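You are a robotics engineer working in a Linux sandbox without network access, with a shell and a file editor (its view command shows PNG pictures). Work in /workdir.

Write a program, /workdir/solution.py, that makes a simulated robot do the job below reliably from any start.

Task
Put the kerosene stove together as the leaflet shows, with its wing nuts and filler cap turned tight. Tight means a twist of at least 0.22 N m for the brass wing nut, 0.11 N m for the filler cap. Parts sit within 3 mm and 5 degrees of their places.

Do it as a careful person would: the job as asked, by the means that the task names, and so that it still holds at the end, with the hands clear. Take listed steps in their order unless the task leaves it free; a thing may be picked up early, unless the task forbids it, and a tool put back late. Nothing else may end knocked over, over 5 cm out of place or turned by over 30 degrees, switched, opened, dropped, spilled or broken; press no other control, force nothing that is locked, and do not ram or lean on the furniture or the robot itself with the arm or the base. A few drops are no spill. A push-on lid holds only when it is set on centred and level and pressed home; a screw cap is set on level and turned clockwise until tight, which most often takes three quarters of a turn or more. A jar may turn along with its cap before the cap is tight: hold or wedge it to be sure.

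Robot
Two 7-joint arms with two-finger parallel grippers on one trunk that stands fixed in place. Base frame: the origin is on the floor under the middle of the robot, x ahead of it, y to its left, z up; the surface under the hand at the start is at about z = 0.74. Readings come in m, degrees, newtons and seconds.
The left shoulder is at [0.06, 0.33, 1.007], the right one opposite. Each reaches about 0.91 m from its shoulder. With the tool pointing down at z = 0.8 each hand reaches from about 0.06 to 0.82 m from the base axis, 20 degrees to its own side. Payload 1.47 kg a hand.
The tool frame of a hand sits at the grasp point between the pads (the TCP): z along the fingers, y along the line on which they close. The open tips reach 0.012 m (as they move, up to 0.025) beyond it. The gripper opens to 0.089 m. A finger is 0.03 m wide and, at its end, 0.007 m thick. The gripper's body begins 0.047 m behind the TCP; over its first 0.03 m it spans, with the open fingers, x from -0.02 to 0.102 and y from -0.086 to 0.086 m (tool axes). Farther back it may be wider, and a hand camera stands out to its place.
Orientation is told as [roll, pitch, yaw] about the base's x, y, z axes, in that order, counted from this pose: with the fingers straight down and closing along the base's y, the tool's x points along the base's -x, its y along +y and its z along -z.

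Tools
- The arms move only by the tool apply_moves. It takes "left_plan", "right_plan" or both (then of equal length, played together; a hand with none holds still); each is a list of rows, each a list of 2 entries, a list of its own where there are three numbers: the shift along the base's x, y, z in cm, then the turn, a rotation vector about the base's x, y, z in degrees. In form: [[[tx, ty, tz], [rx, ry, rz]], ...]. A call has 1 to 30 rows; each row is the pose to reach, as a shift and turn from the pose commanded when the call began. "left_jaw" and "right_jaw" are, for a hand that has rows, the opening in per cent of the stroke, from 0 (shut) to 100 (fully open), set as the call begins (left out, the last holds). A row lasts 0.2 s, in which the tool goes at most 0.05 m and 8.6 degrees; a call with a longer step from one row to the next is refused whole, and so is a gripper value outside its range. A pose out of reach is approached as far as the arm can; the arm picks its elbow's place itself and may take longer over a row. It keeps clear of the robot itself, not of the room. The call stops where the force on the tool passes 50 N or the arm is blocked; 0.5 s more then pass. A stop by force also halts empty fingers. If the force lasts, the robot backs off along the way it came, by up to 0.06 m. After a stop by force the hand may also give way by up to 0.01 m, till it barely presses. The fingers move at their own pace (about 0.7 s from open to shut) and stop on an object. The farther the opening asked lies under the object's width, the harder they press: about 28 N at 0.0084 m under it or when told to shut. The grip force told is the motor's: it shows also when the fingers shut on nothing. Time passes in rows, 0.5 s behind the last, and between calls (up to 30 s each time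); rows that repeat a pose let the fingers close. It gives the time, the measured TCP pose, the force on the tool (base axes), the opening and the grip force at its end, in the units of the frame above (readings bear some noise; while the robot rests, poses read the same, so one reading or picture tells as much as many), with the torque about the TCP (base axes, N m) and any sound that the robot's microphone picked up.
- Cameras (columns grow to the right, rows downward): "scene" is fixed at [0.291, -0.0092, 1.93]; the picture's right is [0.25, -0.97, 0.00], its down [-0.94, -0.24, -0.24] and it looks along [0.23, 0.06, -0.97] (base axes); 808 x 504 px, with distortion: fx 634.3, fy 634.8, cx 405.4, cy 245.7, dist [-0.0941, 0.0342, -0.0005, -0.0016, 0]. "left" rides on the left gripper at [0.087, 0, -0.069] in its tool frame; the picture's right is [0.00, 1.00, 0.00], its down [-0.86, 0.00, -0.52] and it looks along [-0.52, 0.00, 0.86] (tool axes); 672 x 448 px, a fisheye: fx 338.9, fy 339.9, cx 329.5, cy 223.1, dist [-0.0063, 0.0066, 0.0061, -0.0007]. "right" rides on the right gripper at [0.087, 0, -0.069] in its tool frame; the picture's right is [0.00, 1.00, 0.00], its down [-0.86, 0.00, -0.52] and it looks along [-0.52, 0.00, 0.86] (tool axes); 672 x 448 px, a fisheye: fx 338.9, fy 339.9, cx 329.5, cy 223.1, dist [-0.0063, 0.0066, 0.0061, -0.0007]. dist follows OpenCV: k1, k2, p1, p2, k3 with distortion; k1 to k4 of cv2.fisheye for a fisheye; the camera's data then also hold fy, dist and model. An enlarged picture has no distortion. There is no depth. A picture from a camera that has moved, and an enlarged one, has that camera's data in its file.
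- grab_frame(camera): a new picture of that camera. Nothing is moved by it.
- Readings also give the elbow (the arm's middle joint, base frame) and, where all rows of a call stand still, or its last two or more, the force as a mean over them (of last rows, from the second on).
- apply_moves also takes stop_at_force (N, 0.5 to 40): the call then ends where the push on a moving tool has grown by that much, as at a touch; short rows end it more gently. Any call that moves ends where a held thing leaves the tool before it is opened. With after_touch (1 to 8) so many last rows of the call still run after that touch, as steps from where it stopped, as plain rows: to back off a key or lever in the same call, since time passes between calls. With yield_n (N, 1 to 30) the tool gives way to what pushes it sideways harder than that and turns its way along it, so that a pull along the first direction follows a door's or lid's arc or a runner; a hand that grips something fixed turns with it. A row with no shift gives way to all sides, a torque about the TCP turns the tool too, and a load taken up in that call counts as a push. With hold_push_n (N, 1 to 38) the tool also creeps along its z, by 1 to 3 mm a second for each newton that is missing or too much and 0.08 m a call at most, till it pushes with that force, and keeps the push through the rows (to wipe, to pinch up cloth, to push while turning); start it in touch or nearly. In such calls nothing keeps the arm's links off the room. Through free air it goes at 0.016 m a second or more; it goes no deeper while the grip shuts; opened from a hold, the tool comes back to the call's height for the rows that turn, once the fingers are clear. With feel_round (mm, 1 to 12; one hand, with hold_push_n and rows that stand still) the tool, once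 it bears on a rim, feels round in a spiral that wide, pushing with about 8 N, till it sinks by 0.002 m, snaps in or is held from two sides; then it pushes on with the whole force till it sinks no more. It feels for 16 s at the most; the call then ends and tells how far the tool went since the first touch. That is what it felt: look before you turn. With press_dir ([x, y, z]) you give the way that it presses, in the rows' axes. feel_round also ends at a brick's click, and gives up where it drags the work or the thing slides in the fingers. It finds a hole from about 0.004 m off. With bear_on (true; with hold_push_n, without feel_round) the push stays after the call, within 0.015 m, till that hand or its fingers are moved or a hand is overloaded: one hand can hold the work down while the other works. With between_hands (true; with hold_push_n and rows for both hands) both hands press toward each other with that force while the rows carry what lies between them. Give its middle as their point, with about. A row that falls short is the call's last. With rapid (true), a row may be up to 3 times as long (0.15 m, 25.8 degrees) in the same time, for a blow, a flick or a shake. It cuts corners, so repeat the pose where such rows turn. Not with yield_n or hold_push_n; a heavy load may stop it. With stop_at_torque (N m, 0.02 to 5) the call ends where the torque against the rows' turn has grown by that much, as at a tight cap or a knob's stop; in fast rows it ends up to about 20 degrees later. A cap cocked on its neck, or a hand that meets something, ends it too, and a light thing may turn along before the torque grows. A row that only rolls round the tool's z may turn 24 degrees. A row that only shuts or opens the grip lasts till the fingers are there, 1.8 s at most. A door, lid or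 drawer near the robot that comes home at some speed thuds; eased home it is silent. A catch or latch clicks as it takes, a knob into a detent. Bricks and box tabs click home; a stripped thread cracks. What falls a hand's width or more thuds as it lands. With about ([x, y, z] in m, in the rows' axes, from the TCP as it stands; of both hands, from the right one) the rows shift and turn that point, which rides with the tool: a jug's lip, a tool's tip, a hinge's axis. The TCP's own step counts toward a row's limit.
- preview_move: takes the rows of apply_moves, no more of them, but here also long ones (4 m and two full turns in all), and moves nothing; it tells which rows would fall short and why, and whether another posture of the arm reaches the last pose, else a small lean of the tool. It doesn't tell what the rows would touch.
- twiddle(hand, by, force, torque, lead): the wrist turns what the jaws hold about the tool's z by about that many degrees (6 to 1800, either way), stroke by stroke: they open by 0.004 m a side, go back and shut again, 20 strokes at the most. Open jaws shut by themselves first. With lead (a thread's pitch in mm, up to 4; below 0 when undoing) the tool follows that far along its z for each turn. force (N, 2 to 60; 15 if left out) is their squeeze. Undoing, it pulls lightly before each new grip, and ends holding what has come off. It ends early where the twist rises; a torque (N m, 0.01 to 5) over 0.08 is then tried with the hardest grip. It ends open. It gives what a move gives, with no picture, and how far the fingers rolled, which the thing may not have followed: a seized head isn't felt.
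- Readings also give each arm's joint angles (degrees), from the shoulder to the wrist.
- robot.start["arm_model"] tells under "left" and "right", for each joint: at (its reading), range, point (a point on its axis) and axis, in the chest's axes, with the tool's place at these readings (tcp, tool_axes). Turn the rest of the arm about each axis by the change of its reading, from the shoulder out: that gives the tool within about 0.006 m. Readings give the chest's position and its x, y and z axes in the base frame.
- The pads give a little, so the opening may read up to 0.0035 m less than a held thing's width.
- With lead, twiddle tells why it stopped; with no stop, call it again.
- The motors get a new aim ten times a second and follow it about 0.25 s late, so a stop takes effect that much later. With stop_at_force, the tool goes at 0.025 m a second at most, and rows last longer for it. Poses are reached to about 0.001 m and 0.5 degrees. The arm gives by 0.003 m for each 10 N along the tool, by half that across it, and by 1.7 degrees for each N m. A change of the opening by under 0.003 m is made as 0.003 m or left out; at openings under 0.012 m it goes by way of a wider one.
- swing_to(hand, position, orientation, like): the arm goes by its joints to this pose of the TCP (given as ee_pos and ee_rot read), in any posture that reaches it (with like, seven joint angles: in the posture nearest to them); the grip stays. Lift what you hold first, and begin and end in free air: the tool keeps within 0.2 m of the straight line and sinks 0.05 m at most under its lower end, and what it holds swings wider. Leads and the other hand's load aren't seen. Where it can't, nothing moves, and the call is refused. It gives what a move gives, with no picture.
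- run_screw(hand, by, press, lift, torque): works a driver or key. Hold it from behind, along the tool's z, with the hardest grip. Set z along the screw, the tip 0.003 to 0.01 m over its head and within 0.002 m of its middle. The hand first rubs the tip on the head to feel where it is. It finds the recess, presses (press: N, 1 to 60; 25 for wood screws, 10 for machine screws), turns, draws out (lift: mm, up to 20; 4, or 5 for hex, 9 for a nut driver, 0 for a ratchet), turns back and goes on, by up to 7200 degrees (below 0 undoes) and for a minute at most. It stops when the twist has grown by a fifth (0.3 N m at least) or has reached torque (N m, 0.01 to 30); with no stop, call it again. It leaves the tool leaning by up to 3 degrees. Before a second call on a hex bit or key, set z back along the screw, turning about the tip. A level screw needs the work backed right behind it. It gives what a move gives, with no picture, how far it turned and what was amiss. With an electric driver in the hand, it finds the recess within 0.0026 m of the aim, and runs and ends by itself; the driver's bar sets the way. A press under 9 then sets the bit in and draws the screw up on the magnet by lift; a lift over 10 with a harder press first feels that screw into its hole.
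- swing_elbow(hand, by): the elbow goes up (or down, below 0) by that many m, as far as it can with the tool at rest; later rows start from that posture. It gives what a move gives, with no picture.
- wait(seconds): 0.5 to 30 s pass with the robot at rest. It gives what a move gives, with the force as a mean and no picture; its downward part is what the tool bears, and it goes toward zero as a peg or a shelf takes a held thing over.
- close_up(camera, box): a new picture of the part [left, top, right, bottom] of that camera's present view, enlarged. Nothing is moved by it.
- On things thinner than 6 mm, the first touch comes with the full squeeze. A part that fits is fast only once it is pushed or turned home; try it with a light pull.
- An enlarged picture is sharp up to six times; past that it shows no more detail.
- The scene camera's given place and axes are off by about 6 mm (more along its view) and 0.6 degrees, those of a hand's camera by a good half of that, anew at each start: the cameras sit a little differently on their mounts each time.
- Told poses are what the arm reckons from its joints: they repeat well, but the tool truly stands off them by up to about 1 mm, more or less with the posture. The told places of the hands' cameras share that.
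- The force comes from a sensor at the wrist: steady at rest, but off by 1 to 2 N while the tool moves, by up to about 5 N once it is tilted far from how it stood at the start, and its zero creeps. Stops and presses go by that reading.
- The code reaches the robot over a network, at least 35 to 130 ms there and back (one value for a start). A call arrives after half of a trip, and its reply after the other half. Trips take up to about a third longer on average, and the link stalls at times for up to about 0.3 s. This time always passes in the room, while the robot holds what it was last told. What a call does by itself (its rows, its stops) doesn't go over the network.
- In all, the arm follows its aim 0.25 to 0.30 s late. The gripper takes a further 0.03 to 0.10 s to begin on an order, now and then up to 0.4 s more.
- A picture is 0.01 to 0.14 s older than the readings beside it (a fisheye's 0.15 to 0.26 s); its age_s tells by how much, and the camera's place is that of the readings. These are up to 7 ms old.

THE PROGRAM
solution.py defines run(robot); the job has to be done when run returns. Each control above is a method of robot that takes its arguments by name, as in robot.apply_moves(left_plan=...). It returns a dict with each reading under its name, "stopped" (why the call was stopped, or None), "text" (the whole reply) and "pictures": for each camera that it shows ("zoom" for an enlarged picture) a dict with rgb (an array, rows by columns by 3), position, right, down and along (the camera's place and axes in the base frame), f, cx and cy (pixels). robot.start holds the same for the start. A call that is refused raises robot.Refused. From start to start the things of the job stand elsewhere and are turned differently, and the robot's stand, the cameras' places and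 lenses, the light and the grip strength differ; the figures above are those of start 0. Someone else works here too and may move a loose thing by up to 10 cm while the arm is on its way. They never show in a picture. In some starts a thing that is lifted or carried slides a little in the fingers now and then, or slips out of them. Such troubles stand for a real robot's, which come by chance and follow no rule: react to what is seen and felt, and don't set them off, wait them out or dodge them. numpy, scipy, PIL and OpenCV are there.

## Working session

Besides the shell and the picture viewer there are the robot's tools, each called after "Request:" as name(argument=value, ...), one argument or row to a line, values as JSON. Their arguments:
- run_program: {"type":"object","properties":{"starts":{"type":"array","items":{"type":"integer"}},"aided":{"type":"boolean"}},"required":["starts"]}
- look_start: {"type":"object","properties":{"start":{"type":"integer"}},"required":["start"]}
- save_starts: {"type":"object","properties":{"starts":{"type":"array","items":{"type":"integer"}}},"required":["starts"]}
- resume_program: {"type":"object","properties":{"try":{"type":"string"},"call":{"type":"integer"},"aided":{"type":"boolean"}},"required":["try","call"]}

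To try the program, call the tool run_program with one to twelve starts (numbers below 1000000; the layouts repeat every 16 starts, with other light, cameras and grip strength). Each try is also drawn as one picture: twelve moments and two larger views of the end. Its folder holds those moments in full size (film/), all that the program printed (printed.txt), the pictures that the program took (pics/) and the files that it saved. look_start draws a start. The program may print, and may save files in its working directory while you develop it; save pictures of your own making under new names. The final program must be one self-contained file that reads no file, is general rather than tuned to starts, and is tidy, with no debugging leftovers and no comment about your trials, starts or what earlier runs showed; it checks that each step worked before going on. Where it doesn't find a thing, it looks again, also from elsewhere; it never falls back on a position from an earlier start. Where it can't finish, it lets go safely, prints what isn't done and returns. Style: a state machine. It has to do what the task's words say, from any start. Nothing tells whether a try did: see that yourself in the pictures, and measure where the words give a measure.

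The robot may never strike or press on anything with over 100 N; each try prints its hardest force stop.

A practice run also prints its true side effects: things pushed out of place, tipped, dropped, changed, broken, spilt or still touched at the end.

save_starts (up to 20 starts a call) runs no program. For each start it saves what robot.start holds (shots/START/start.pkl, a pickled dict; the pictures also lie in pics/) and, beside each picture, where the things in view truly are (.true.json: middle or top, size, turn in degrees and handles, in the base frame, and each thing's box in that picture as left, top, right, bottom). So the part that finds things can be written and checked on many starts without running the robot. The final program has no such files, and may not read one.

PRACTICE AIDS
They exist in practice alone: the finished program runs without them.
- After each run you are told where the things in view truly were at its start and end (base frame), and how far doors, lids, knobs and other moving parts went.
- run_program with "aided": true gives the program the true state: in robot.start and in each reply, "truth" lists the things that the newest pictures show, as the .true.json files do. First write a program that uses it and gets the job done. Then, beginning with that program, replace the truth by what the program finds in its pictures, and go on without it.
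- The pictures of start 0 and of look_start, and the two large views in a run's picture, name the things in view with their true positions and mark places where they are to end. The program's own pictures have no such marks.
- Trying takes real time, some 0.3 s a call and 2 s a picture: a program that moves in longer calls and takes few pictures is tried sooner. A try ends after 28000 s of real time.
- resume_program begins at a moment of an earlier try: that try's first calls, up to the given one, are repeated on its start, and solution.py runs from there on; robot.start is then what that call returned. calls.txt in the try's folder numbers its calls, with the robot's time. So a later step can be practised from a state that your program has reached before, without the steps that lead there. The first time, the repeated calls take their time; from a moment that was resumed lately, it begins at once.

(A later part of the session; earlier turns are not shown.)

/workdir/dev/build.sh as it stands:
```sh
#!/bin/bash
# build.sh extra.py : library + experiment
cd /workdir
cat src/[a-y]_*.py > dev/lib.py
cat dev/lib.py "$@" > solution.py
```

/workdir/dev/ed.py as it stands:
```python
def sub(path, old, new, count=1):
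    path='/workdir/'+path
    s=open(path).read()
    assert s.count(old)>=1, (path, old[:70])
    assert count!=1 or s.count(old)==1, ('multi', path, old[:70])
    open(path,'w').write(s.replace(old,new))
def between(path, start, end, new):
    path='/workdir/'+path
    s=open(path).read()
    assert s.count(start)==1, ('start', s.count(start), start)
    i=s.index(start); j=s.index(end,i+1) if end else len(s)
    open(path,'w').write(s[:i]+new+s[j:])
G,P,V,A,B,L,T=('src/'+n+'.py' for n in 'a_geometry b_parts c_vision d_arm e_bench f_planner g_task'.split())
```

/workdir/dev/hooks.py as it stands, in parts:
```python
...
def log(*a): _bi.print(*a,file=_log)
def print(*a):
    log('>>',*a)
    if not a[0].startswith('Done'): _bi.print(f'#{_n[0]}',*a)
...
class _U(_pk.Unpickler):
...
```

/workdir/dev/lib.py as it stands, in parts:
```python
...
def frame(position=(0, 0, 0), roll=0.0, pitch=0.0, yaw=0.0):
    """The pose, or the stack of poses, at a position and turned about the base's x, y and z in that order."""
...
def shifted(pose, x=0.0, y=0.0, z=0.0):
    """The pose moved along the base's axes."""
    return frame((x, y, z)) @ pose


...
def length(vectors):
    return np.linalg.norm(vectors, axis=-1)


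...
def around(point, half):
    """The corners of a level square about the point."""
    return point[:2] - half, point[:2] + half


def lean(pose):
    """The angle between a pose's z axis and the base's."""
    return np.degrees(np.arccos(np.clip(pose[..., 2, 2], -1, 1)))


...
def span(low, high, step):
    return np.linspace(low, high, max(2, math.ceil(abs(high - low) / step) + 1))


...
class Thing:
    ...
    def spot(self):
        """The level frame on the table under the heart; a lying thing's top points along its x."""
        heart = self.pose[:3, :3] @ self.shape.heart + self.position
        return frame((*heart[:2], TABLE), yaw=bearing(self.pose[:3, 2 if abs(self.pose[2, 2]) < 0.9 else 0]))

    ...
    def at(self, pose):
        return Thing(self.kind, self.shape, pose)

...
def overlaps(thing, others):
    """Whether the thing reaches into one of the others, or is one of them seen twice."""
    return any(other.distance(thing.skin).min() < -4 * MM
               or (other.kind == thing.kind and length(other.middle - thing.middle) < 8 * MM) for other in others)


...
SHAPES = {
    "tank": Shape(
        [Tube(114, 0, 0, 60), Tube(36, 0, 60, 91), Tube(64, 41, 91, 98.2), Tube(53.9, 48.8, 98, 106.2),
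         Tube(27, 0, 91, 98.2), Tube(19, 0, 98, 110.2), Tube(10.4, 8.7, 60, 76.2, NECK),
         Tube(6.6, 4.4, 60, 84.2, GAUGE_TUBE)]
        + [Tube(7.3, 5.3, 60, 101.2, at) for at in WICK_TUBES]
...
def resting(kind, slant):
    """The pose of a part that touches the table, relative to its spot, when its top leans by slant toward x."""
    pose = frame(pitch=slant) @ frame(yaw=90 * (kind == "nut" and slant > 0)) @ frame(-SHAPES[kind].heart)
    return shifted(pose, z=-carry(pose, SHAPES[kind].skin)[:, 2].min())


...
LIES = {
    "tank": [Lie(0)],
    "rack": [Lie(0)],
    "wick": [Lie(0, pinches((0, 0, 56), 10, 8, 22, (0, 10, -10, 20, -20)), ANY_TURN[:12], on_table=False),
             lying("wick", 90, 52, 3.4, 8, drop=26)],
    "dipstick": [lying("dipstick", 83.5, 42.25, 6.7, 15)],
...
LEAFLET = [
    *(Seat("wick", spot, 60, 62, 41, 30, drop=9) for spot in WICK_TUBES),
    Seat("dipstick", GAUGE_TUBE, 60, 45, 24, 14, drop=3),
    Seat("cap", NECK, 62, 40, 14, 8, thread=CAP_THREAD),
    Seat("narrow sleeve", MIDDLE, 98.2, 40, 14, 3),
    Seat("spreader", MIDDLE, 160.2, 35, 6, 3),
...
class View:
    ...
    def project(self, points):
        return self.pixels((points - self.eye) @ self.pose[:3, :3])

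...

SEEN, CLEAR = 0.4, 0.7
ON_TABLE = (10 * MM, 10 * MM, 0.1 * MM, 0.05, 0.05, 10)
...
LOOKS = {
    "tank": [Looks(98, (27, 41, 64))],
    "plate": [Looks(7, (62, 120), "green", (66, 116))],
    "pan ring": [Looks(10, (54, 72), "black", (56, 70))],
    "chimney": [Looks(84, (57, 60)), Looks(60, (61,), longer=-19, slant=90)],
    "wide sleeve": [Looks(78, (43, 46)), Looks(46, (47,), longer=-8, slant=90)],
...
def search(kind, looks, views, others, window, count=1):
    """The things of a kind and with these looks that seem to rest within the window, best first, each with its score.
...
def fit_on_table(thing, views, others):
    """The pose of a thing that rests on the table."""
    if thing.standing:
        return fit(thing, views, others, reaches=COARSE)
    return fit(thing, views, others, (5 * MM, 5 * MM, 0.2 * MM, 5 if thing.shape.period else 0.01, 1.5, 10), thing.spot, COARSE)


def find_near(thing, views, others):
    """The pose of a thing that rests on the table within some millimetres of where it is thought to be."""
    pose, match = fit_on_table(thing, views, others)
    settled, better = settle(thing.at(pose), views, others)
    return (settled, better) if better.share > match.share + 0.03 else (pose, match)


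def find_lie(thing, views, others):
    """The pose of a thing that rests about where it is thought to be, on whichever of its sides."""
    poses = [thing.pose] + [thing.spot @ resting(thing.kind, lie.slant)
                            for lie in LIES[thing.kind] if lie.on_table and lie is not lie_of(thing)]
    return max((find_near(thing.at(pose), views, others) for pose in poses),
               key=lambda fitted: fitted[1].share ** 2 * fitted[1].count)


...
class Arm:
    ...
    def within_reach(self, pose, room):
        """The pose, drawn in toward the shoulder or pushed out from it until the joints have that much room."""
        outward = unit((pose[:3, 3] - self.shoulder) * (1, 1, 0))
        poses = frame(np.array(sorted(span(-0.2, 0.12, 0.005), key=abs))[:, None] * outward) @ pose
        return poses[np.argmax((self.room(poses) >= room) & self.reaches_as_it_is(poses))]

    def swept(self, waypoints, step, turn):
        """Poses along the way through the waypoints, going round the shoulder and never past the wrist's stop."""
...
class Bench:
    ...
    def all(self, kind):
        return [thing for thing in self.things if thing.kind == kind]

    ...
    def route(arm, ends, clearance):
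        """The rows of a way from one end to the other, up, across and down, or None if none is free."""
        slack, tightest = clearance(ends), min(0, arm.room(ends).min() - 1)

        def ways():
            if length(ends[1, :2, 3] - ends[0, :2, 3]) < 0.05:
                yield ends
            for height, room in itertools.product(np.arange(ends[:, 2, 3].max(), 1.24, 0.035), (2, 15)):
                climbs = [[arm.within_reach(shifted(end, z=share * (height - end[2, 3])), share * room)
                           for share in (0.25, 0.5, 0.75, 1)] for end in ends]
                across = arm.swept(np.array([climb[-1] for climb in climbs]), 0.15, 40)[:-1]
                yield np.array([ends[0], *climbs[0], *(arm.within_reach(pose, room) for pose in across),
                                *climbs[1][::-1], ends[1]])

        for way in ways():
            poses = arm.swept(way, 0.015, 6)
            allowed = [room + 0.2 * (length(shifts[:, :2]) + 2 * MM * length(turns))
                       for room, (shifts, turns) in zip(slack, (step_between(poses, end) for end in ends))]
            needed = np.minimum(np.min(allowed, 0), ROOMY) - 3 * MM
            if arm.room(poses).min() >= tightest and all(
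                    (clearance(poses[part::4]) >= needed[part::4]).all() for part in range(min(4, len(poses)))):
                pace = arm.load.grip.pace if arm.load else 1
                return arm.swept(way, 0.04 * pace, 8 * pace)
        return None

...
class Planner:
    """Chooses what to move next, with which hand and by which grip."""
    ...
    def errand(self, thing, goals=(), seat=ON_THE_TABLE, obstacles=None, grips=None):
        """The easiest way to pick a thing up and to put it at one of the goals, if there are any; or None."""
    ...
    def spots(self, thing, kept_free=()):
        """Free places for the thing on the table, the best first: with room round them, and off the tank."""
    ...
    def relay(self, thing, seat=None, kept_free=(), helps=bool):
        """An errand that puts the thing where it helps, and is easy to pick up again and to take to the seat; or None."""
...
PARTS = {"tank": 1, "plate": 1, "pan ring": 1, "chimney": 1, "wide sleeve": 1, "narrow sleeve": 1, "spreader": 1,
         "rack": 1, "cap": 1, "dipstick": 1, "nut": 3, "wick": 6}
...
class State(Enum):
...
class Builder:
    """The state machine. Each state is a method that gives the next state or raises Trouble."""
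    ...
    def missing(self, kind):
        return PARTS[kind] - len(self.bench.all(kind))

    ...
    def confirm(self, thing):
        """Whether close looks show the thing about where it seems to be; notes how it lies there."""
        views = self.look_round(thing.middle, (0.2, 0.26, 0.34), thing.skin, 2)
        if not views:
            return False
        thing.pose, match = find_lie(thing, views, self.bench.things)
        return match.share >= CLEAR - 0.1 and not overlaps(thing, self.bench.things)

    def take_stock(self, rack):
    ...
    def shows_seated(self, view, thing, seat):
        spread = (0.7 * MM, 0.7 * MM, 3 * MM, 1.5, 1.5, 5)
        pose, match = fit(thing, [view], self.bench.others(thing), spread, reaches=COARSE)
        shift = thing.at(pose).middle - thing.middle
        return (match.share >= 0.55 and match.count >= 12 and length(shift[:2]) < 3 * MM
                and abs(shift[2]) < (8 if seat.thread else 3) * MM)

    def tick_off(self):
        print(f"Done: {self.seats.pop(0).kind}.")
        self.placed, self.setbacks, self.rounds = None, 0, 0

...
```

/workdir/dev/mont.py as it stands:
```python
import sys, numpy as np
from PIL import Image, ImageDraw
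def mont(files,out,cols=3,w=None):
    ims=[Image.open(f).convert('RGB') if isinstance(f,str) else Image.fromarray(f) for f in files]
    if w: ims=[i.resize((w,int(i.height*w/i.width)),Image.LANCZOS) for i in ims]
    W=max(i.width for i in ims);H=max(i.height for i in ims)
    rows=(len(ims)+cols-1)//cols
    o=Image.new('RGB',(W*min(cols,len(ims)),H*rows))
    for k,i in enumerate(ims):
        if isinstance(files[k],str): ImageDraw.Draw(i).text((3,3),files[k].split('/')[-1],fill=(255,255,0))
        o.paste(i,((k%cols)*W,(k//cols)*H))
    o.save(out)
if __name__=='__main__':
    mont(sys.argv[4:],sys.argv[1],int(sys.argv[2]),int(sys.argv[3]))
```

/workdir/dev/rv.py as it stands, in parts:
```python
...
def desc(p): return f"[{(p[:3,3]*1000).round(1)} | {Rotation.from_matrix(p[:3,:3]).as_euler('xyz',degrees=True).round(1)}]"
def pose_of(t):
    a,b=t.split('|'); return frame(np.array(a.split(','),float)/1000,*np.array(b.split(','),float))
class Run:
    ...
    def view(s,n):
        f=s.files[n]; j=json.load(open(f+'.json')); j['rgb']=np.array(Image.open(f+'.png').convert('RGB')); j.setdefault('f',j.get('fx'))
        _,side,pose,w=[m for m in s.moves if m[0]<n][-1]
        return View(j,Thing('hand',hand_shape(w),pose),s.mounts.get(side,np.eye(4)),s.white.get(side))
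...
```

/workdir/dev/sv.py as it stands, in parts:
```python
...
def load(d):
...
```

```bash
cd /workdir && cat > dev/conf.py <<'EOF'
from rv import *
import warnings; warnings.simplefilter('ignore')
exec(open('/workdir/dev/hooks.py').read().split('class _U')[1].split('def save')[0].join(['import pickle as _pk\nclass _U','']))
for name in sys.argv[1:]:
    R=Run(name); n=0; cands=[]; pk=sorted(glob.glob(R.d+'/p0*.pkl')); fresh=True
    for l in R.log:
        m=re.match(r'#(\d+) ',l)
        if m: n=int(m[1])
        m=re.match(r'\s*search discover ([a-z ]+?) [\d.]+ \[(.*)\]',l)
        if m:
            if fresh or (cands and cands[0][1]!=m[1]): cands=[]
            fresh=False; cands=sorted(cands+[(-float(s),m[1],p) for s,p in re.findall(r"\(([\d.]+), '\[(.*?)\]'\)",m[2])])
        if 'find_lie confirm' in l and n>60:
            fresh=True; views=[R.view(c) for c in [c for c in R.calls if c<=n+1][-2:]]
            u=_U(open([p for p in pk if int(p[-8:-4])<=n][-1],'rb')); u.robot=None; b,_=u.load()
            s,kind,p=min(cands,key=lambda c:length(views[0].project(Thing(c[1],SHAPES[c[1]],pose_of(c[2])).middle)-views[0].size/2))
            t=Thing(kind,SHAPES[kind],pose_of(p)); others=[o for o in b.bench.things if o.kind!=kind]
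            t.pose,m=find_lie(t,views,others)
            print(n,kind,-s,(t.middle*1000).round(),f'{lean(t.pose):.0f}',f'{m.share:.2f}',[f'{fit_on_table(t,[v],others)[1].share:.2f}' for v in views],[f'{find_near(t.at(t.spot@resting(kind,x.slant)),views,others)[1].share:.2f}' for x in LIES[kind] if x.on_table])
EOF
cd dev; python conf.py 043_start66 043_start70; cd ..; ls runs/043_start66 | grep -i "wick" | head -20
```

```text
97 wick 0.48 [398. 104. 744.] 90 0.81 ['0.96', '0.81'] ['0.81']
163 narrow sleeve 0.61 [ 525. -100.  774.] 0 0.68 ['0.85', '0.81'] ['0.68', '0.12']
167 narrow sleeve 0.29 [ 400. -283.  766.] 90 0.17 ['0.41', '0.08'] ['0.02', '0.17']
174 narrow sleeve 0.21 [386.  37. 766.] 86 0.42 ['0.13', '0.62'] ['0.03', '0.42']
180 narrow sleeve 0.17 [390. -90. 766.] 89 0.10 ['0.12', '0.15'] ['0.02', '0.45']
186 narrow sleeve 0.61 [ 525. -101.  774.] 0 0.67 ['0.90', '0.82'] ['0.67', '0.25']
214 narrow sleeve 0.63 [ 525. -101.  774.] 0 0.63 ['0.86', '0.80'] ['0.63', '0.22']
220 narrow sleeve 0.22 [234. 136. 766.] 91 0.12 ['0.21', '0.07'] ['0.14', '0.13']
224 narrow sleeve 0.22 [231. 136. 766.] 90 0.05 ['0.07', '0.00'] ['0.08', '0.06']
228 narrow sleeve 0.2 [ 852. -229.  766.] 91 0.52 ['0.32', '0.73'] ['0.23', '0.51']
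256 narrow sleeve 0.63 [ 525. -101.  774.] 0 0.79 ['0.85', '0.79'] ['0.79', '0.18']
281 narrow sleeve 0.29 [458. -83. 766.] 90 0.83 ['0.88', '0.84'] ['0.15', '0.84']
325 narrow sleeve 0.6 [496. -75. 774.] 0 0.81 ['0.83', '0.79'] ['0.81', '0.27']
379 spreader 0.74 [ 545. -133.  754.] 0 0.59 ['0.88', '0.88'] ['0.59', '0.39']
383 spreader 0.51 [ 545. -134.  754.] 0 0.76 ['0.87', '0.89'] ['0.83', '0.37']
429 wide sleeve 0.58 [ 570. -158.  779.] 0 0.85 ['0.94', '0.79'] ['0.85', '0.15']
476 chimney 0.41 [ 477. -228.  799.] 90 0.73 ['0.85', '0.75'] ['0.10', '0.72']
500 chimney 0.64 [ 469. -224.  782.] 0 0.55 ['0.77', '0.84'] ['0.55', '0.16']
504 chimney 0.3 [299. -89. 800.] 90 0.14 ['0.03', '0.36'] ['0.05', '0.14']
508 chimney 0.21 [342. -34. 800.] 92 0.09 ['0.14', '0.08'] ['0.05', '0.10']
512 chimney 0.15 [ 296. -100.  800.] 91 0.14 ['0.01', '0.37'] ['0.05', '0.16']
516 chimney 0.64 [ 470. -224.  782.] 0 0.74 ['0.74', '0.83'] ['0.74', '0.15']
544 chimney 0.66 [ 470. -223.  782.] 0 0.63 ['0.80', '0.82'] ['0.64', '0.15']
631 nut 0.51 [ 489. -118.  748.] 0 0.73 ['0.95', '0.88'] ['0.73', '0.20', '0.16']
90 wick 0.43 [555. -72. 744.] 88 0.76 ['0.96', '0.86'] ['0.76']
140 cap 0.73 [400. -11. 748.] 0 0.83 ['0.90', '0.93'] ['0.83', '0.27', '0.45']
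182 narrow sleeve 0.7 [ 581. -302.  774.] 0 0.93 ['1.00', '0.88'] ['0.93', '0.16']
224 spreader 0.55 [ 620. -353.  754.] 0 0.71 ['0.89', '0.81'] ['0.71', '0.36']
288 chimney 0.65 [ 425. -240.  782.] 0 0.67 ['0.94', '0.95'] ['0.67', '0.09']
392 nut 0.58 [ 483. -129.  748.] 0 0.84 ['0.88', '0.82'] ['0.85', '0.21', '0.27']
o0076_fetch_wick.jpg
o0098_confirm_wick.jpg
o0101_fetch_wick.jpg
o0105_fetch_wick.jpg
o0113_look_at_load_wick.jpg
o0119_shows_seated_wick.jpg
```

```bash
cd /workdir && PYTHONPATH=dev python - <<'EOF'
from ed import *
sub(T,'''        if not views:
            return False
        thing.pose, match = find_lie(thing, views, self.bench.things)
        return match.share >= CLEAR - 0.1 and not overlaps(thing, self.bench.things)
''','''        thing.pose = find_lie(thing, views, self.bench.things)[0]
        matches = [fit_on_table(thing, [view], self.bench.things)[1] for view in views]
        poorest = min((match.share for match in matches if match.shown >= 15), default=0)
        return poorest >= PLAIN and not overlaps(thing, self.bench.things)
''')
sub(T,'match.share >= 0.55 and','match.share >= PLAIN and')
sub(V,'SEEN, CLEAR = 0.4, 0.7','SEEN, PLAIN, CLEAR = 0.4, 0.55, 0.7')
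between(B,'''        def ways():''','''        for way in ways():''','''        def ways():
            low, high = np.sort(ends[:, 2, 3])
            if length(ends[1, :2, 3] - ends[0, :2, 3]) < 0.05:
                yield ends
            for height, room in itertools.product([*np.arange(high, 1.24, 0.035), *span(high, low, 0.05)[1:]], (2, 15)):
                climbs = [[arm.within_reach(shifted(end, z=share * max(0, height - end[2, 3])), share * room)
                           for share in (0.25, 0.5, 0.75, 1)] for end in ends]
                across = arm.swept(np.array([climb[-1] for climb in climbs]), 0.15, 40)[:-1]
                yield np.array([ends[0], *climbs[0], *(arm.within_reach(pose, room) for pose in across),
                                *climbs[1][::-1], ends[1]])

''')
EOF
cat > dev/e26.py <<'EOF'

_next=Planner.next_errand; _fin=Builder.finish
TODO={}
def next_errand(self,seat):
    for th in self.bench.loose(seat.kind):
        for slant in TODO.get(seat.kind,[])[:1]:
            if abs(slant-lean(th.pose))<100 and getattr(th,'laid',0)<1+(seat.kind=='cap') and all(getattr(o,'laid',0)==0 for o in self.bench.loose(seat.kind) if o is not th):
                for up in (0.005,0.015,0.028):
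                    goals=np.array([frame(s+(0,0,up),yaw=y)@resting(th.kind,slant) for s in self.spots(th)[:3] for y in range(0,360,30)])
                    e=self.errand(th,goals)
                    if e: TODO[seat.kind].pop(0); th.laid=getattr(th,'laid',0)+1; log('LAY',th.kind,slant,up); return e
                if not getattr(th,'rel',0) and seat.kind!='wick':
                    th.rel=1; e=self.relay(th)
                    if e: return e
    if seat.kind=='wick':
        loose=self.bench.loose; self.bench.loose=lambda k:[t for t in loose(k) if not t.standing] or loose(k)
        try: return _next(self,seat)
        finally: del self.bench.loose
    return _next(self,seat)
Planner.next_errand=next_errand
_confirm=Builder.confirm
def confirm(self,thing):
    if self.lost: thing.laid=getattr(self.lost,'laid',0)
    return _confirm(self,thing)
Builder.confirm=confirm
def finish(self):
    if self.seats and not any(a.load for a in self.arms):
        print('SKIP',self.seats[0].kind); k=self.seats[0].kind
        if self.missing(k): PARTS[k]-=1
        self.tick_off(); return State.PLAN
    return _fin(self)
Builder.finish=finish
Builder.tighten=lambda self:(self.tick_off(),State.PLAN)[1]
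PATIENCE=6
import warnings; warnings.simplefilter('ignore')
def run(robot):
    TODO.update({'wick':[35],'cap':[85,165],'spreader':[88],'wide sleeve':[80],'nut':[88,85,88]})
    b=Builder(robot); b.seats=[LEAFLET[0],*LEAFLET[7:11],*LEAFLET[12:16]]; b.run()
EOF
dev/build.sh dev/hooks.py dev/e26.py; python dev/mont.py dev/o.png 2 500 runs/043_start66/o0098_confirm_wick.jpg runs/043_start66/o0101_fetch_wick.jpg
```

```text
(no output)
```

View /workdir/dev/o.png

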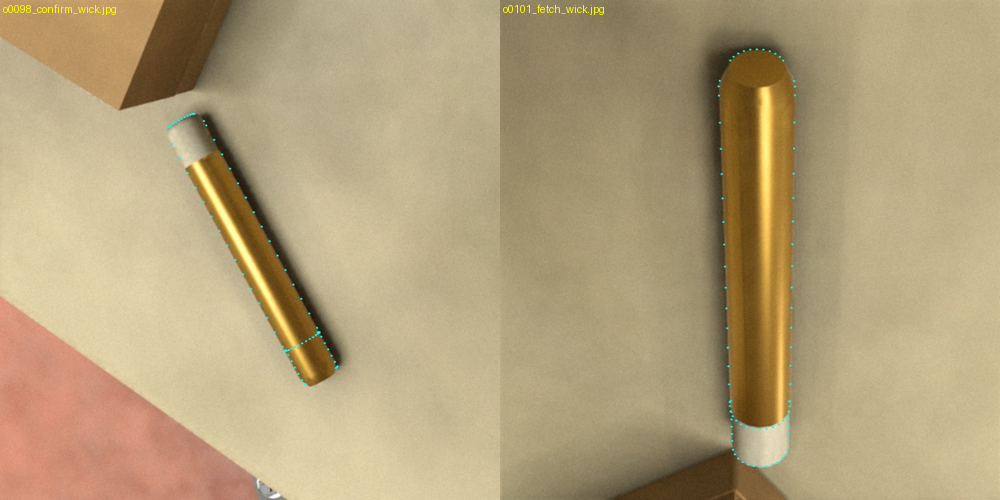

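```bash
cd /workdir && cat > dev/t.py <<'EOF'
from rv import *
for name,n,p in (('043_start66',85,(0.4,0.105)),('043_start70',70,(0.555,-0.073))):
    R=Run(name); cs=[c for c in R.calls if c>n][:6]; 
    for vs in (cs[:3],cs[3:]):
        views=[R.view(c) for c in vs]
        for col in ('amber','brass'): print(name,col,[(round(s,2),desc(t.pose)) for s,t in search('wick',replace(LOOKS['wick'][0],colour=col),views,[],around(np.array(p),0.06))][:2])
EOF
cd dev; python t.py
```

```text
043_start66 amber [(0.43, '[[413.  130.5 744.2] | [179.1  89.6  59. ]]')]
043_start66 brass [(0.55, '[[412.9 130.5 744.3] | [179.1  89.5  59. ]]')]
043_start66 amber [(0.51, '[[382.7  78.7 744.3] | [-179.5   89.7 -120.7]]')]
043_start66 brass [(0.7, '[[382.7  78.7 744.3] | [-179.5   89.7 -120.7]]')]
043_start70 amber []
043_start70 brass []
043_start70 amber [(0.43, '[[563.  -53.7 744.4] | [179.9  89.   62. ]]')]
043_start70 brass [(0.65, '[[563.  -53.7 744.4] | [179.9  89.   62. ]]')]
```

Request:
run_program(
  starts=[68,73],
)

```text
start 68: the program ran to its end; ended at 1624 s after 735 calls; force stops 0; side effects: none; picture: runs/044_start68/film.png
truly, at the start (base frame, m): stove tank middle [0.498, 0.05, 0.845], turned -94.0 degrees; stove wick middle [0.341, 0.406, 0.778], turned -88.0 degrees; stove wick middle [0.342, 0.374, 0.778], turned -88.0 degrees; stove wick middle [0.343, 0.342, 0.778], turned -88.0 degrees; stove wick middle [0.344, 0.31, 0.778], turned -88.0 degrees; stove wick middle [0.345, 0.278, 0.778], turned -88.0 degrees; stove wick middle [0.346, 0.246, 0.778], turned -88.0 degrees; fuel dipstick middle [0.312, 0.467, 0.746], turned 71.0 degrees; narrow flame sleeve middle [0.463, -0.431, 0.774], turned 41.0 degrees; flame spreader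 middle [0.551, -0.403, 0.754], turned 112.0 degrees; wide flame sleeve middle [0.342, -0.399, 0.779], turned 42.0 degrees; stove chimney middle [0.335, -0.161, 0.782], turned -95.0 degrees; stove top plate middle [0.583, 0.352, 0.746], turned -77.0 degrees; pan ring middle [0.552, -0.216, 0.76], turned -95.0 degrees; brass wing nut middle [0.409, 0.457, 0.749], turned -62.0 degrees; brass wing nut middle [0.33, 0.099, 0.749], turned 156.0 degrees
truly, at the end (base frame, m): stove tank middle [0.498, 0.05, 0.845], turned -94.0 degrees; stove wick middle [0.496, 0.016, 0.83], turned 131.0 degrees; stove wick middle [0.341, 0.374, 0.778], turned -89.0 degrees; stove wick middle [0.341, 0.342, 0.778], turned -89.0 degrees; stove wick middle [0.341, 0.31, 0.778], turned -89.0 degrees; stove wick middle [0.342, 0.278, 0.778], turned -89.0 degrees; stove wick middle [0.342, 0.246, 0.778], turned -89.0 degrees; fuel dipstick middle [0.312, 0.467, 0.746], turned 71.0 degrees; narrow flame sleeve middle [0.498, 0.05, 0.872], turned 52.0 degrees; flame spreader middle [0.498, 0.049, 0.912], turned -132.0 degrees; wide flame sleeve middle [0.364, -0.411, 0.786], turned 107.0 degrees; stove chimney middle [0.335, -0.161, 0.782], turned -95.0 degrees; stove top plate middle [0.499, 0.05, 0.936], turned 146.0 degrees; pan ring middle [0.552, -0.216, 0.76], turned -95.0 degrees; brass wing nut middle [0.455, 0.136, 0.948], turned -78.0 degrees; brass wing nut middle [0.594, 0.044, 0.948], turned -3.0 degrees
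#249 Setback: the cap sits so askew that the hand can't set it right.
#252 Setback: the cap sits so askew that the hand can't set it right.
#255 Setback: the cap sits so askew that the hand can't set it right.
#258 Setback: the cap sits so askew that the hand can't set it right.
#261 Setback: the cap sits so askew that the hand can't set it right.
#380 Setback: the right hand has no free way.
#396 Setback: the right hand has no free way.
#409 Setback: the right hand has no free way.
#430 Setback: the right hand has no free way.
#445 Setback: the right hand has no free way.
#458 Setback: the right hand has no free way.
#533 SKIP wide sleeve
#589 Setback: the right hand was stopped while lining up.
#717 Setback: the nut doesn't go into its place.
#735 The stove is put together.

start 73: the program crashed; ended at 154 s after 57 calls; force stops 0; side effects: none; picture: runs/044_start73/film.png
truly, at the start (base frame, m): stove tank middle [0.575, 0.2, 0.845], turned -90.0 degrees; stove wick middle [0.406, 0.577, 0.778], turned -86.0 degrees; stove wick middle [0.408, 0.545, 0.778], turned -86.0 degrees; stove wick middle [0.41, 0.513, 0.778], turned -86.0 degrees; stove wick middle [0.412, 0.481, 0.778], turned -86.0 degrees; stove wick middle [0.414, 0.449, 0.778], turned -86.0 degrees; stove wick middle [0.416, 0.417, 0.778], turned -86.0 degrees; fuel dipstick middle [0.477, 0.528, 0.746], turned 81.0 degrees; narrow flame sleeve middle [0.517, -0.271, 0.774], turned 130.0 degrees; flame spreader middle [0.645, -0.268, 0.754], turned 37.0 degrees; wide flame sleeve middle [0.398, -0.212, 0.779], turned 161.0 degrees; stove chimney middle [0.457, -0.006, 0.782], turned -85.0 degrees; stove top plate middle [0.68, 0.489, 0.746], turned -25.0 degrees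; pan ring middle [0.65, -0.073, 0.76], turned -80.0 degrees; brass wing nut middle [0.419, 0.255, 0.749], turned 142.0 degrees; brass wing nut middle [0.498, -0.202, 0.749], turned 154.0 degrees
truly, at the end (base frame, m): stove tank middle [0.575, 0.2, 0.845], turned -90.0 degrees; stove wick middle [0.406, 0.577, 0.778], turned -86.0 degrees; stove wick middle [0.408, 0.545, 0.778], turned -86.0 degrees; stove wick middle [0.41, 0.513, 0.778], turned -86.0 degrees; stove wick middle [0.412, 0.481, 0.778], turned -86.0 degrees; stove wick middle [0.414, 0.449, 0.778], turned -86.0 degrees; stove wick middle [0.416, 0.417, 0.778], turned -86.0 degrees; fuel dipstick middle [0.477, 0.528, 0.746], turned 81.0 degrees; narrow flame sleeve middle [0.517, -0.271, 0.774], turned 130.0 degrees; flame spreader middle [0.645, -0.268, 0.754], turned 37.0 degrees; wide flame sleeve middle [0.398, -0.212, 0.779], turned 161.0 degrees; stove chimney middle [0.457, -0.006, 0.782], turned -85.0 degrees; stove top plate middle [0.68, 0.489, 0.746], turned -25.0 degrees; pan ring middle [0.65, -0.073, 0.76], turned -80.0 degrees; brass wing nut middle [0.419, 0.255, 0.749], turned 142.0 degrees; brass wing nut middle [0.498, -0.202, 0.749], turned 154.0 degrees
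Traceback (most recent call last):
  File "solution.py", line 2443, in run
    b=Builder(robot); b.seats=[LEAFLET[0],*LEAFLET[7:11],*LEAFLET[12:16]]; b.run()
                                                                           ~~~~~^^
  File "solution.py", line 1813, in run
    state = getattr(self, state.value)()
  File "solution.py", line 2377, in g
    r=f(self); e=self.errand
  File "solution.py", line 1836, in survey
    self.discover(sum(views.values(), []), WORKSPACE)
    ~~~~~~~~~~~~~^^^^^^^^^^^^^^^^^^^^^^^^^^^^^^^^^^^^
  File "solution.py", line 1890, in discover
    if self.missing(kind) and not astray and (score >= SURE and not self.surveyed or self.confirm(thing)):
                                                                                     ~~~~~~~~~~~~^^^^^^^
  File "solution.py", line 2429, in confirm
    return _confirm(self,thing)
  File "solution.py", line 1896, in confirm
    thing.pose = find_lie(thing, views, self.bench.things)[0]
                 ~~~~~~~~^^^^^^^^^^^^^^^^^^^^^^^^^^^^^^^^^
  File "solution.py", line 2402, in g
    if who!='review' or r[1].share<SEEN: overlay(f'{who}_{thing.kind}',views[0],[thing.at(r[0])],[o for o in _B[0].bench.things if o is not thing and not(thing.kind==o.kind and thing.kind in('tank','rack','plate')) and not(thing.shape is not SHAPES[thing.kind] and o in _B[0].bench.holders)])
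                                                                       ~~~~~^^^
IndexError: list index out of range
```

```bash
cd /workdir; for d in runs/044_*; do [ -d $d/kept ] || cp -al $d/pics $d/kept; done; grep "search discover nut\|find_lie" runs/044_start73/log.txt | cut -c1-330; awk '/^#/{n=$1} /errand|search|find_lie|>>|SOUND|LAY|look_at_load/{print n,$0}' runs/044_start68/log.txt | sed -n '12,200p' | sed 's/search discover/S/; s/ s-\?[0-9.]*$//; s/  */ /g; s/look_at_load/load/; s/-0\.0/0/g; s/\b0\.0/0/g' | cut -c1-112 | head -150
```

```text
  search discover nut 0 [(0.56, '[497.4,-201.8,740.0 | 0.0,-0.0,-26.1]'), (0.36, '[419.6,255.0,740.0 | -0.0,-0.0,-38.7]'), (0.21, '[626.9,-278.8,740.0 | 0.0,0.0,-62.0]'), (0.2, '[689.2,146.9,740.0 | -0.0,-0.0,63.9]'), (0.14, '[861.3,-276.1,740.0 | -0.0,-0.0,-52.0]'), (0.14, '[863.3,-321.7,740.0 | 0.0,-0.0,50.6]'), (0.13, '[861.6
  find_lie confirm nut M(0.21,35) d-9.3,-5.4,10.5 r135.5,74.4,90.3 s-0.1
  find_lie confirm nut M(0.19,63) d-8.1,9.4,7.1 r36.9,83.5,-3.3 s0.2
  find_lie confirm nut M(0.00,0) d0.0,0.0,0.0 r0.0,0.0,0.0 s0.0
#52 LAY wick 35 005
#52 errand wick left RELAY [387.3,-305.1,746.7 | 0,35.0,60.0] 1.5 0,0,-73 -> 10,34,78 cpu 1
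#63 fit load wick M(0.90,63) d0.0,-0.1,-0.1 r-0.2,0.2,0
#78 S wick 90 [(0.11, '[171.7,461.3,744.1 | -179.8,89.6,145.0]'), (0.11, '[247.3,479.8,743.9 | 1.1,90.0,-179.2]'
#83 find_lie confirm wick M(0.11,18) d62.1,-17.6,0.2 r0.5,-0.2,-139.6
#89 find_lie confirm wick M(0.17,27) d-17.5,27.0,0.1 r0.1,-0.1,90.6
#97 S wick 90 [(0.54, '[366.2,-294.4,743.3 | 1.6,89.1,68.3]')]
#101 find_lie confirm wick M(0.92,139) d0,-0.8,0.6 r-0.8,0.3,2.1
#101 errand wick right RELAY [369.9,-275.2,743.9 | 30.0,90.0,0] 10.4 -0,35,-111 -> -0,35,150 cpu 2
#110 fit load wick M(0.82,23) d0.1,0.5,0.1 r0.1,0.1,-0.3
#115 errand wick right seat 11.3 0,-30,150 -> -0,60,-64 cpu 0
#125 fit load wick M(0.79,66) d-0.9,0.3,-0.6 r0.1,-0.3,0.1
#125 best_fit load wick M(0.89,76) d13.0,0.7,7.7 r-0.2,16.3,-0.3
#131 >> Done: wick.
#131 LAY cap 85 028
#131 errand cap left RELAY [281.5,-0.6,783.3 | 0,85.0,60.0] 13.9 -0,40,180 -> 0,-45,-120 cpu 2
#142 fit load cap M(0.73,58) d0,0.1,0 r0.2,0.4,0
#142 best_fit load cap M(0.74,61) d-1.0,0.2,1.0 r0.1,0.6,-0.3
#155 S cap 0 [(0.66, '[299.4,38.8,740.0 | 0,0,0]')]
#155 S cap 90 [(0.5, '[299.0,23.9,755.2 | -2.5,89.0,86.2]')]
#159 find_lie confirm cap M(0.62,140) d0,-0.4,16.8 r0,178.5,0
#159 LAY cap 165 005
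#159 errand cap right RELAY [287.6,-41.7,765.2 | 180.0,15.0,30.0] 0.9 1,-1,-60 -> 13,-7,149 cpu 4
#170 fit load cap M(0.72,84) d0,0.1,-0.1 r-0.3,0.6,0
#170 best_fit load cap M(0.78,94) d-3.3,0.3,4.7 r1.3,5.5,0.1
#181 S cap 0 [(0.6, '[285.0,-41.6,740.0 | 0,0,0]')]
#181 S cap 90 [(0.39, '[270.3,-37.6,755.2 | -0.1,88.7,-16.7]')]
#185 find_lie confirm cap M(0.73,164) d1.0,0,16.7 r58.0,-170.1,0.2
#185 errand cap left RELAY [298.0,-55.2,757.0 | 180.0,0,-30.0] 2.0 -0,0,-7 -> 0,0,105 cpu 28
#197 fit load cap M(0.69,81) d-0.3,-0.1,-0.2 r-0.4,0.7,0
#197 best_fit load cap M(0.75,88) d1.7,-0.1,-2.3 r-0.3,0.8,0
#202 errand cap right RELAY [290.7,-51.0,760.0 | -180.0,80.0,150.0] 12.3 0,45,150 -> 0,-35,-30 cpu 2
#212 fit load cap M(0.68,48) d0.5,0,0 r0,-0.3,0
#212 best_fit load cap M(0.80,73) d-0.5,0.4,0.2 r1.1,7.5,-0.1
#222 S cap 0 [(0.52, '[295.6,-54.0,740.0 | 0,0,0]')]
#222 S cap 90 [(0.81, '[286.5,-48.7,755.3 | 0,89.8,-29.3]')]
#226 find_lie confirm cap M(0.85,165) d0.8,0.1,1.1 r0.1,0.2,-1.4
#226 errand cap right RELAY [294.2,-30.4,755.4 | -180.0,90.0,0] 3.6 -0,0,-31 -> 0,-0,180 cpu 5
#235 fit load cap M(0.90,102) d0.4,0.3,0.3 r0.1,-0.6,0.5
#240 errand cap right RELAY [285.7,-27.5,747.3 | 0,20.0,-90.0] 7.9 0,35,180 -> 0,-35,-90 cpu 0
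#248 fit load cap M(0.95,104) d0.2,0.3,0.1 r0.1,-0.1,-0.1
#248 >> Setback: the cap sits so askew that the hand can't set it right.
#251 fit load cap M(0.96,108) d0.2,0,0.1 r0.1,-0.1,-0.1
#251 >> Setback: the cap sits so askew that the hand can't set it right.
#254 fit load cap M(0.94,103) d0.0,-0.2,0 r0.1,-0.1,-0.1
#254 >> Setback: the cap sits so askew that the hand can't set it right.
#257 fit load cap M(0.95,104) d0,0,0 r0.1,-0.1,-0.1
#257 >> Setback: the cap sits so askew that the hand can't set it right.
#260 fit load cap M(0.95,106) d0.2,0.1,0.1 r0.1,-0.1,-0.1
#260 >> Setback: the cap sits so askew that the hand can't set it right.
#263 fit load cap M(0.95,106) d0.3,0.1,0.1 r0.1,-0.1,-0.1
#273 S cap 0 [(0.79, '[287.9,-22.4,740.0 | 0,0,0]')]
#273 S cap 90 [(0.52, '[290.8,-9.1,755.5 | -178.6,89.6,78.1]')]
#277 find_lie confirm cap M(0.82,157) d0.2,-0.3,0.2 r0.0,0,0
#277 errand cap left seat 0.9 -0,0,150 -> 0,-0,162 cpu 0
#291 fit load cap M(0.98,85) d-1.2,0.2,-0.8 r0.1,0.3,0
#300 >> Done: cap.
#300 errand narrow sleeve right seat 0.2 -0,-0,90 -> 0,-0,101 cpu 0
#313 fit load narrow sleeve M(0.88,131) d0.1,-0.1,-0.1 r0.1,0,0
#319 >> Done: narrow sleeve.
#319 errand spreader right RELAY [310.2,-55.2,740.0 | 0,0,120.0] 1.2 -0,-0,165 -> 0,-0,-75 cpu 2
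#328 fit load spreader M(0.81,61) d0,0.3,-0.2 r-0.6,0,0
#333 errand spreader left seat 0.7 0,-0,105 -> 0,0,101 cpu 2
#345 fit load spreader M(0.82,58) d-0.3,0,-0.3 r-0.7,-0.1,0
#351 >> Done: spreader.
#351 LAY wide sleeve 80 005
#351 errand wide sleeve right RELAY [327.7,-410.1,790.3 | 0,80.0,60.0] 11.0 -0,-30,30 -> 40,41,95 cpu 1
#362 fit load wide sleeve M(0.25,50) d-1.0,0.8,-0.2 r0.6,0.2,0.7
#362 best_fit load wide sleeve M(0.79,159) d-1.6,3.1,-1.6 r-0.9,0.4,1.9
#373 S wide sleeve 0 [(0.14, '[342.3,-363.4,740.0 | 0,0,0]'), (0.13, '[502.9,-197.1,740.0 | 0,0,0]'), (0.13, '[3
#373 S wide sleeve 90 [(0.26, '[217.6,-386.6,785.6 | -1.3,89.4,-92.0]'), (0.24, '[218.6,-291.0,787.5 | -179.8,87
#377 find_lie confirm wide sleeve M(0.14,34) d29.6,-25.3,0.4 r0.5,-0.5,-90.0
#379 >> Setback: the right hand has no free way.
#387 S wide sleeve 0 [(0.13, '[345.9,-377.9,740.0 | 0,0,0]'), (0.13, '[503.3,-195.8,740.0 | 0,0,0]'), (0.13, '[3
#387 S wide sleeve 90 [(0.26, '[216.6,-387.2,785.4 | -1.2,89.1,-92.1]'), (0.23, '[219.1,-296.1,787.3 | -179.8,88
#391 find_lie confirm wide sleeve M(0.13,31) d33.8,-35.7,1.0 r1.2,-1.1,-87.5
#396 >> Setback: the right hand has no free way.
#402 S wide sleeve 0 [(0.14, '[345.0,-365.1,740.0 | 0,0,0]'), (0.13, '[362.3,-176.6,740.0 | 0,0,0]'), (0.12, '[5
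#402 S wide sleeve 90 [(0.27, '[216.6,-385.9,786.1 | -179.9,89.9,89.9]'), (0.25, '[218.7,-286.0,786.6 | -179.7,8
#406 find_lie confirm wide sleeve M(0.15,37) d32.4,-26.0,-0.7 r-0.8,0.8,-89.3
#408 >> Setback: the right hand has no free way.
#416 S wide sleeve 0 [(0.14, '[342.1,-363.7,740.0 | 0,0,0]'), (0.13, '[363.6,-178.1,740.0 | 0,0,0]'), (0.13, '[5
#416 S wide sleeve 90 [(0.26, '[215.8,-385.7,786.3 | 178.1,89.6,88.6]'), (0.25, '[244.6,-219.6,786.1 | 179.7,89.
#420 find_lie confirm wide sleeve M(0.14,34) d36.4,-23.7,1.1 r1.3,-1.2,-86.9
#424 find_lie confirm wide sleeve M(0.14,41) d-41.2,50.4,0.1 r0,0,-86.4
#430 >> Setback: the right hand has no free way.
#436 S wide sleeve 0 [(0.14, '[500.9,-197.5,740.0 | 0,0,0]'), (0.13, '[341.8,-363.6,740.0 | 0,0,0]'), (0.12, '[3
#436 S wide sleeve 90 [(0.27, '[217.2,-386.8,785.7 | -1.2,89.6,-92.1]'), (0.24, '[217.1,-291.5,785.8 | -0.9,89.7
#440 find_lie confirm wide sleeve M(0.16,54) d35.3,-21.8,0.6 r0.7,-0.6,-82.9
#445 >> Setback: the right hand has no free way.
#451 S wide sleeve 0 [(0.15, '[501.5,-197.5,740.0 | 0,0,0]'), (0.13, '[345.9,-377.0,740.0 | 0,0,0]'), (0.12, '[5
#451 S wide sleeve 90 [(0.25, '[216.3,-386.3,786.0 | -1.5,90.0,-91.7]'), (0.21, '[219.4,-294.4,787.4 | -179.7,87
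#455 find_lie confirm wide sleeve M(0.16,52) d35.7,-23.5,-0.1 r-0.1,0.1,-83.5
#457 >> Setback: the right hand has no free way.
#465 S wide sleeve 0 [(0.14, '[502.5,-197.0,740.0 | 0,0,0]'), (0.14, '[341.6,-364.0,740.0 | 0,0,0]'), (0.13, '[3
#465 S wide sleeve 90 [(0.24, '[245.0,-144.2,785.7 | -0.2,89.6,-89.8]'), (0.24, '[216.7,-387.5,785.8 | 0.1,89.8,
#469 find_lie confirm wide sleeve M(0.20,71) d-3.8,-45.0,-45.7 r-89.6,-0.8,0
#473 find_lie confirm wide sleeve M(0.12,40) d35.1,-21.8,0.5 r0.6,-0.6,-84.5
#477 find_lie confirm wide sleeve M(0.16,43) d-9.9,-1.7,1.2 r1.7,-0.1,7.7
#482 find_lie confirm wide sleeve M(0.24,90) d29.5,-41.2,1.1 r1.3,-1.3,-88.7
#487 find_lie confirm wide sleeve M(0.17,55) d33.4,1.0,-1.6 r2.4,-0.2,49.8
#511 S wide sleeve 0 [(0.19, '[555.2,-192.4,740.0 | 0,0,0]'), (0.14, '[348.5,-154.2,740.0 | 0,0,0]'), (0.12, '[5
#511 S wide sleeve 90 [(0.3, '[221.2,27.2,786.6 | 178.8,89.0,-88.8]'), (0.28, '[220.0,107.3,785.7 | 0,89.6,90.0]
#517 find_lie confirm wide sleeve M(0.40,151) d-44.9,25.7,2.5 r-3.1,2.9,-92.3
#522 find_lie confirm wide sleeve M(0.21,69) d25.4,19.1,0.1 r-0.2,-0.2,76.3
#528 find_lie confirm wide sleeve M(0.41,155) d-45.0,-32.2,2.5 r3.2,3.0,92.2
#532 find_lie confirm wide sleeve M(0.19,53) d-1.0,0.9,0.8 r1.1,0,1.5
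#532 >> SKIP wide sleeve
#532 >> Done: wide sleeve.
#532 errand nut right RELAY [285.7,-42.8,740.0 | 0,0,-120.0] 1.5 0,-0,-23 -> 0,-0,-120 cpu 2
#541 fit load nut M(0.93,147) d-0.6,0.2,-0.3 r0.3,-0.4,0.5
#546 errand plate left RELAY [468.1,343.1,756.1 | 5.1,5.8,43.3] 6.6 -0,-0,-118 -> -7,-4,-118 cpu 2
#558 errand plate left seat 0 -17,-8,-177 -> -17,0,46 cpu 1
#570 fit load plate M(0.80,197) d0.0,-0.4,-0.7 r-0.3,0.2,-0.2
#576 >> Done: plate.
#576 errand nut right RELAY [310.2,-302.6,740.0 | 0,0,0] 4.5 0,0,-116 -> 0,-0,180 cpu 8
#587 fit load nut M(0.95,159) d0.0,-0.1,0 r0.2,-0.2,-0.4
#589 >> Setback: the right hand was stopped while lining up.
#591 fit load nut M(0.96,158) d-0.1,-0.1,-0.1 r0.4,-0.3,-0.3
#596 errand nut left RELAY [298.0,-55.2,740.0 | 0,0,120.0] 1.5 0,-0,-120 -> 0,-0,120 cpu 5
#606 fit load nut M(0.94,162) d0.4,0.1,0.2 r0.5,-0.2,-0.1
#611 errand nut left RELAY [285.7,6.7,740.0 | 0,0,-30.0] 2.3 0,-10,-71 -> 0,-10,150 cpu 6
#620 fit load nut M(0.93,163) d0,0.1,0 r-0.1,-0.3,-0.7
#625 errand nut left seat 1.5 0,-0,120 -> -0,0,176 cpu 9
#635 fit load nut M(0.93,158) d-0.3,0,-0.1 r0,0,0.6
#641 >> Done: nut.
#641 errand nut left seat 1.5 0,-10,150 -> 0,-10,-79 cpu 7
#652 fit load nut M(0.95,167) d-0.4,0,-0.1 r0,-0.2,-0.2
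#658 >> Done: nut.
#658 errand nut right seat 4.6 0,-30,180 -> 0,-30,87 cpu 5
#671 fit load nut M(0.98,159) d-0.4,0,-0.2 r0.1,0.2,0.1
#717 >> Setback: the nut doesn't go into its place.
#721 fit load nut M(0.98,164) d0.7,0,0.4 r-0.6,0.1,-0.4
#733 >> Done: nut.
#735 >> The stove is put together.
```

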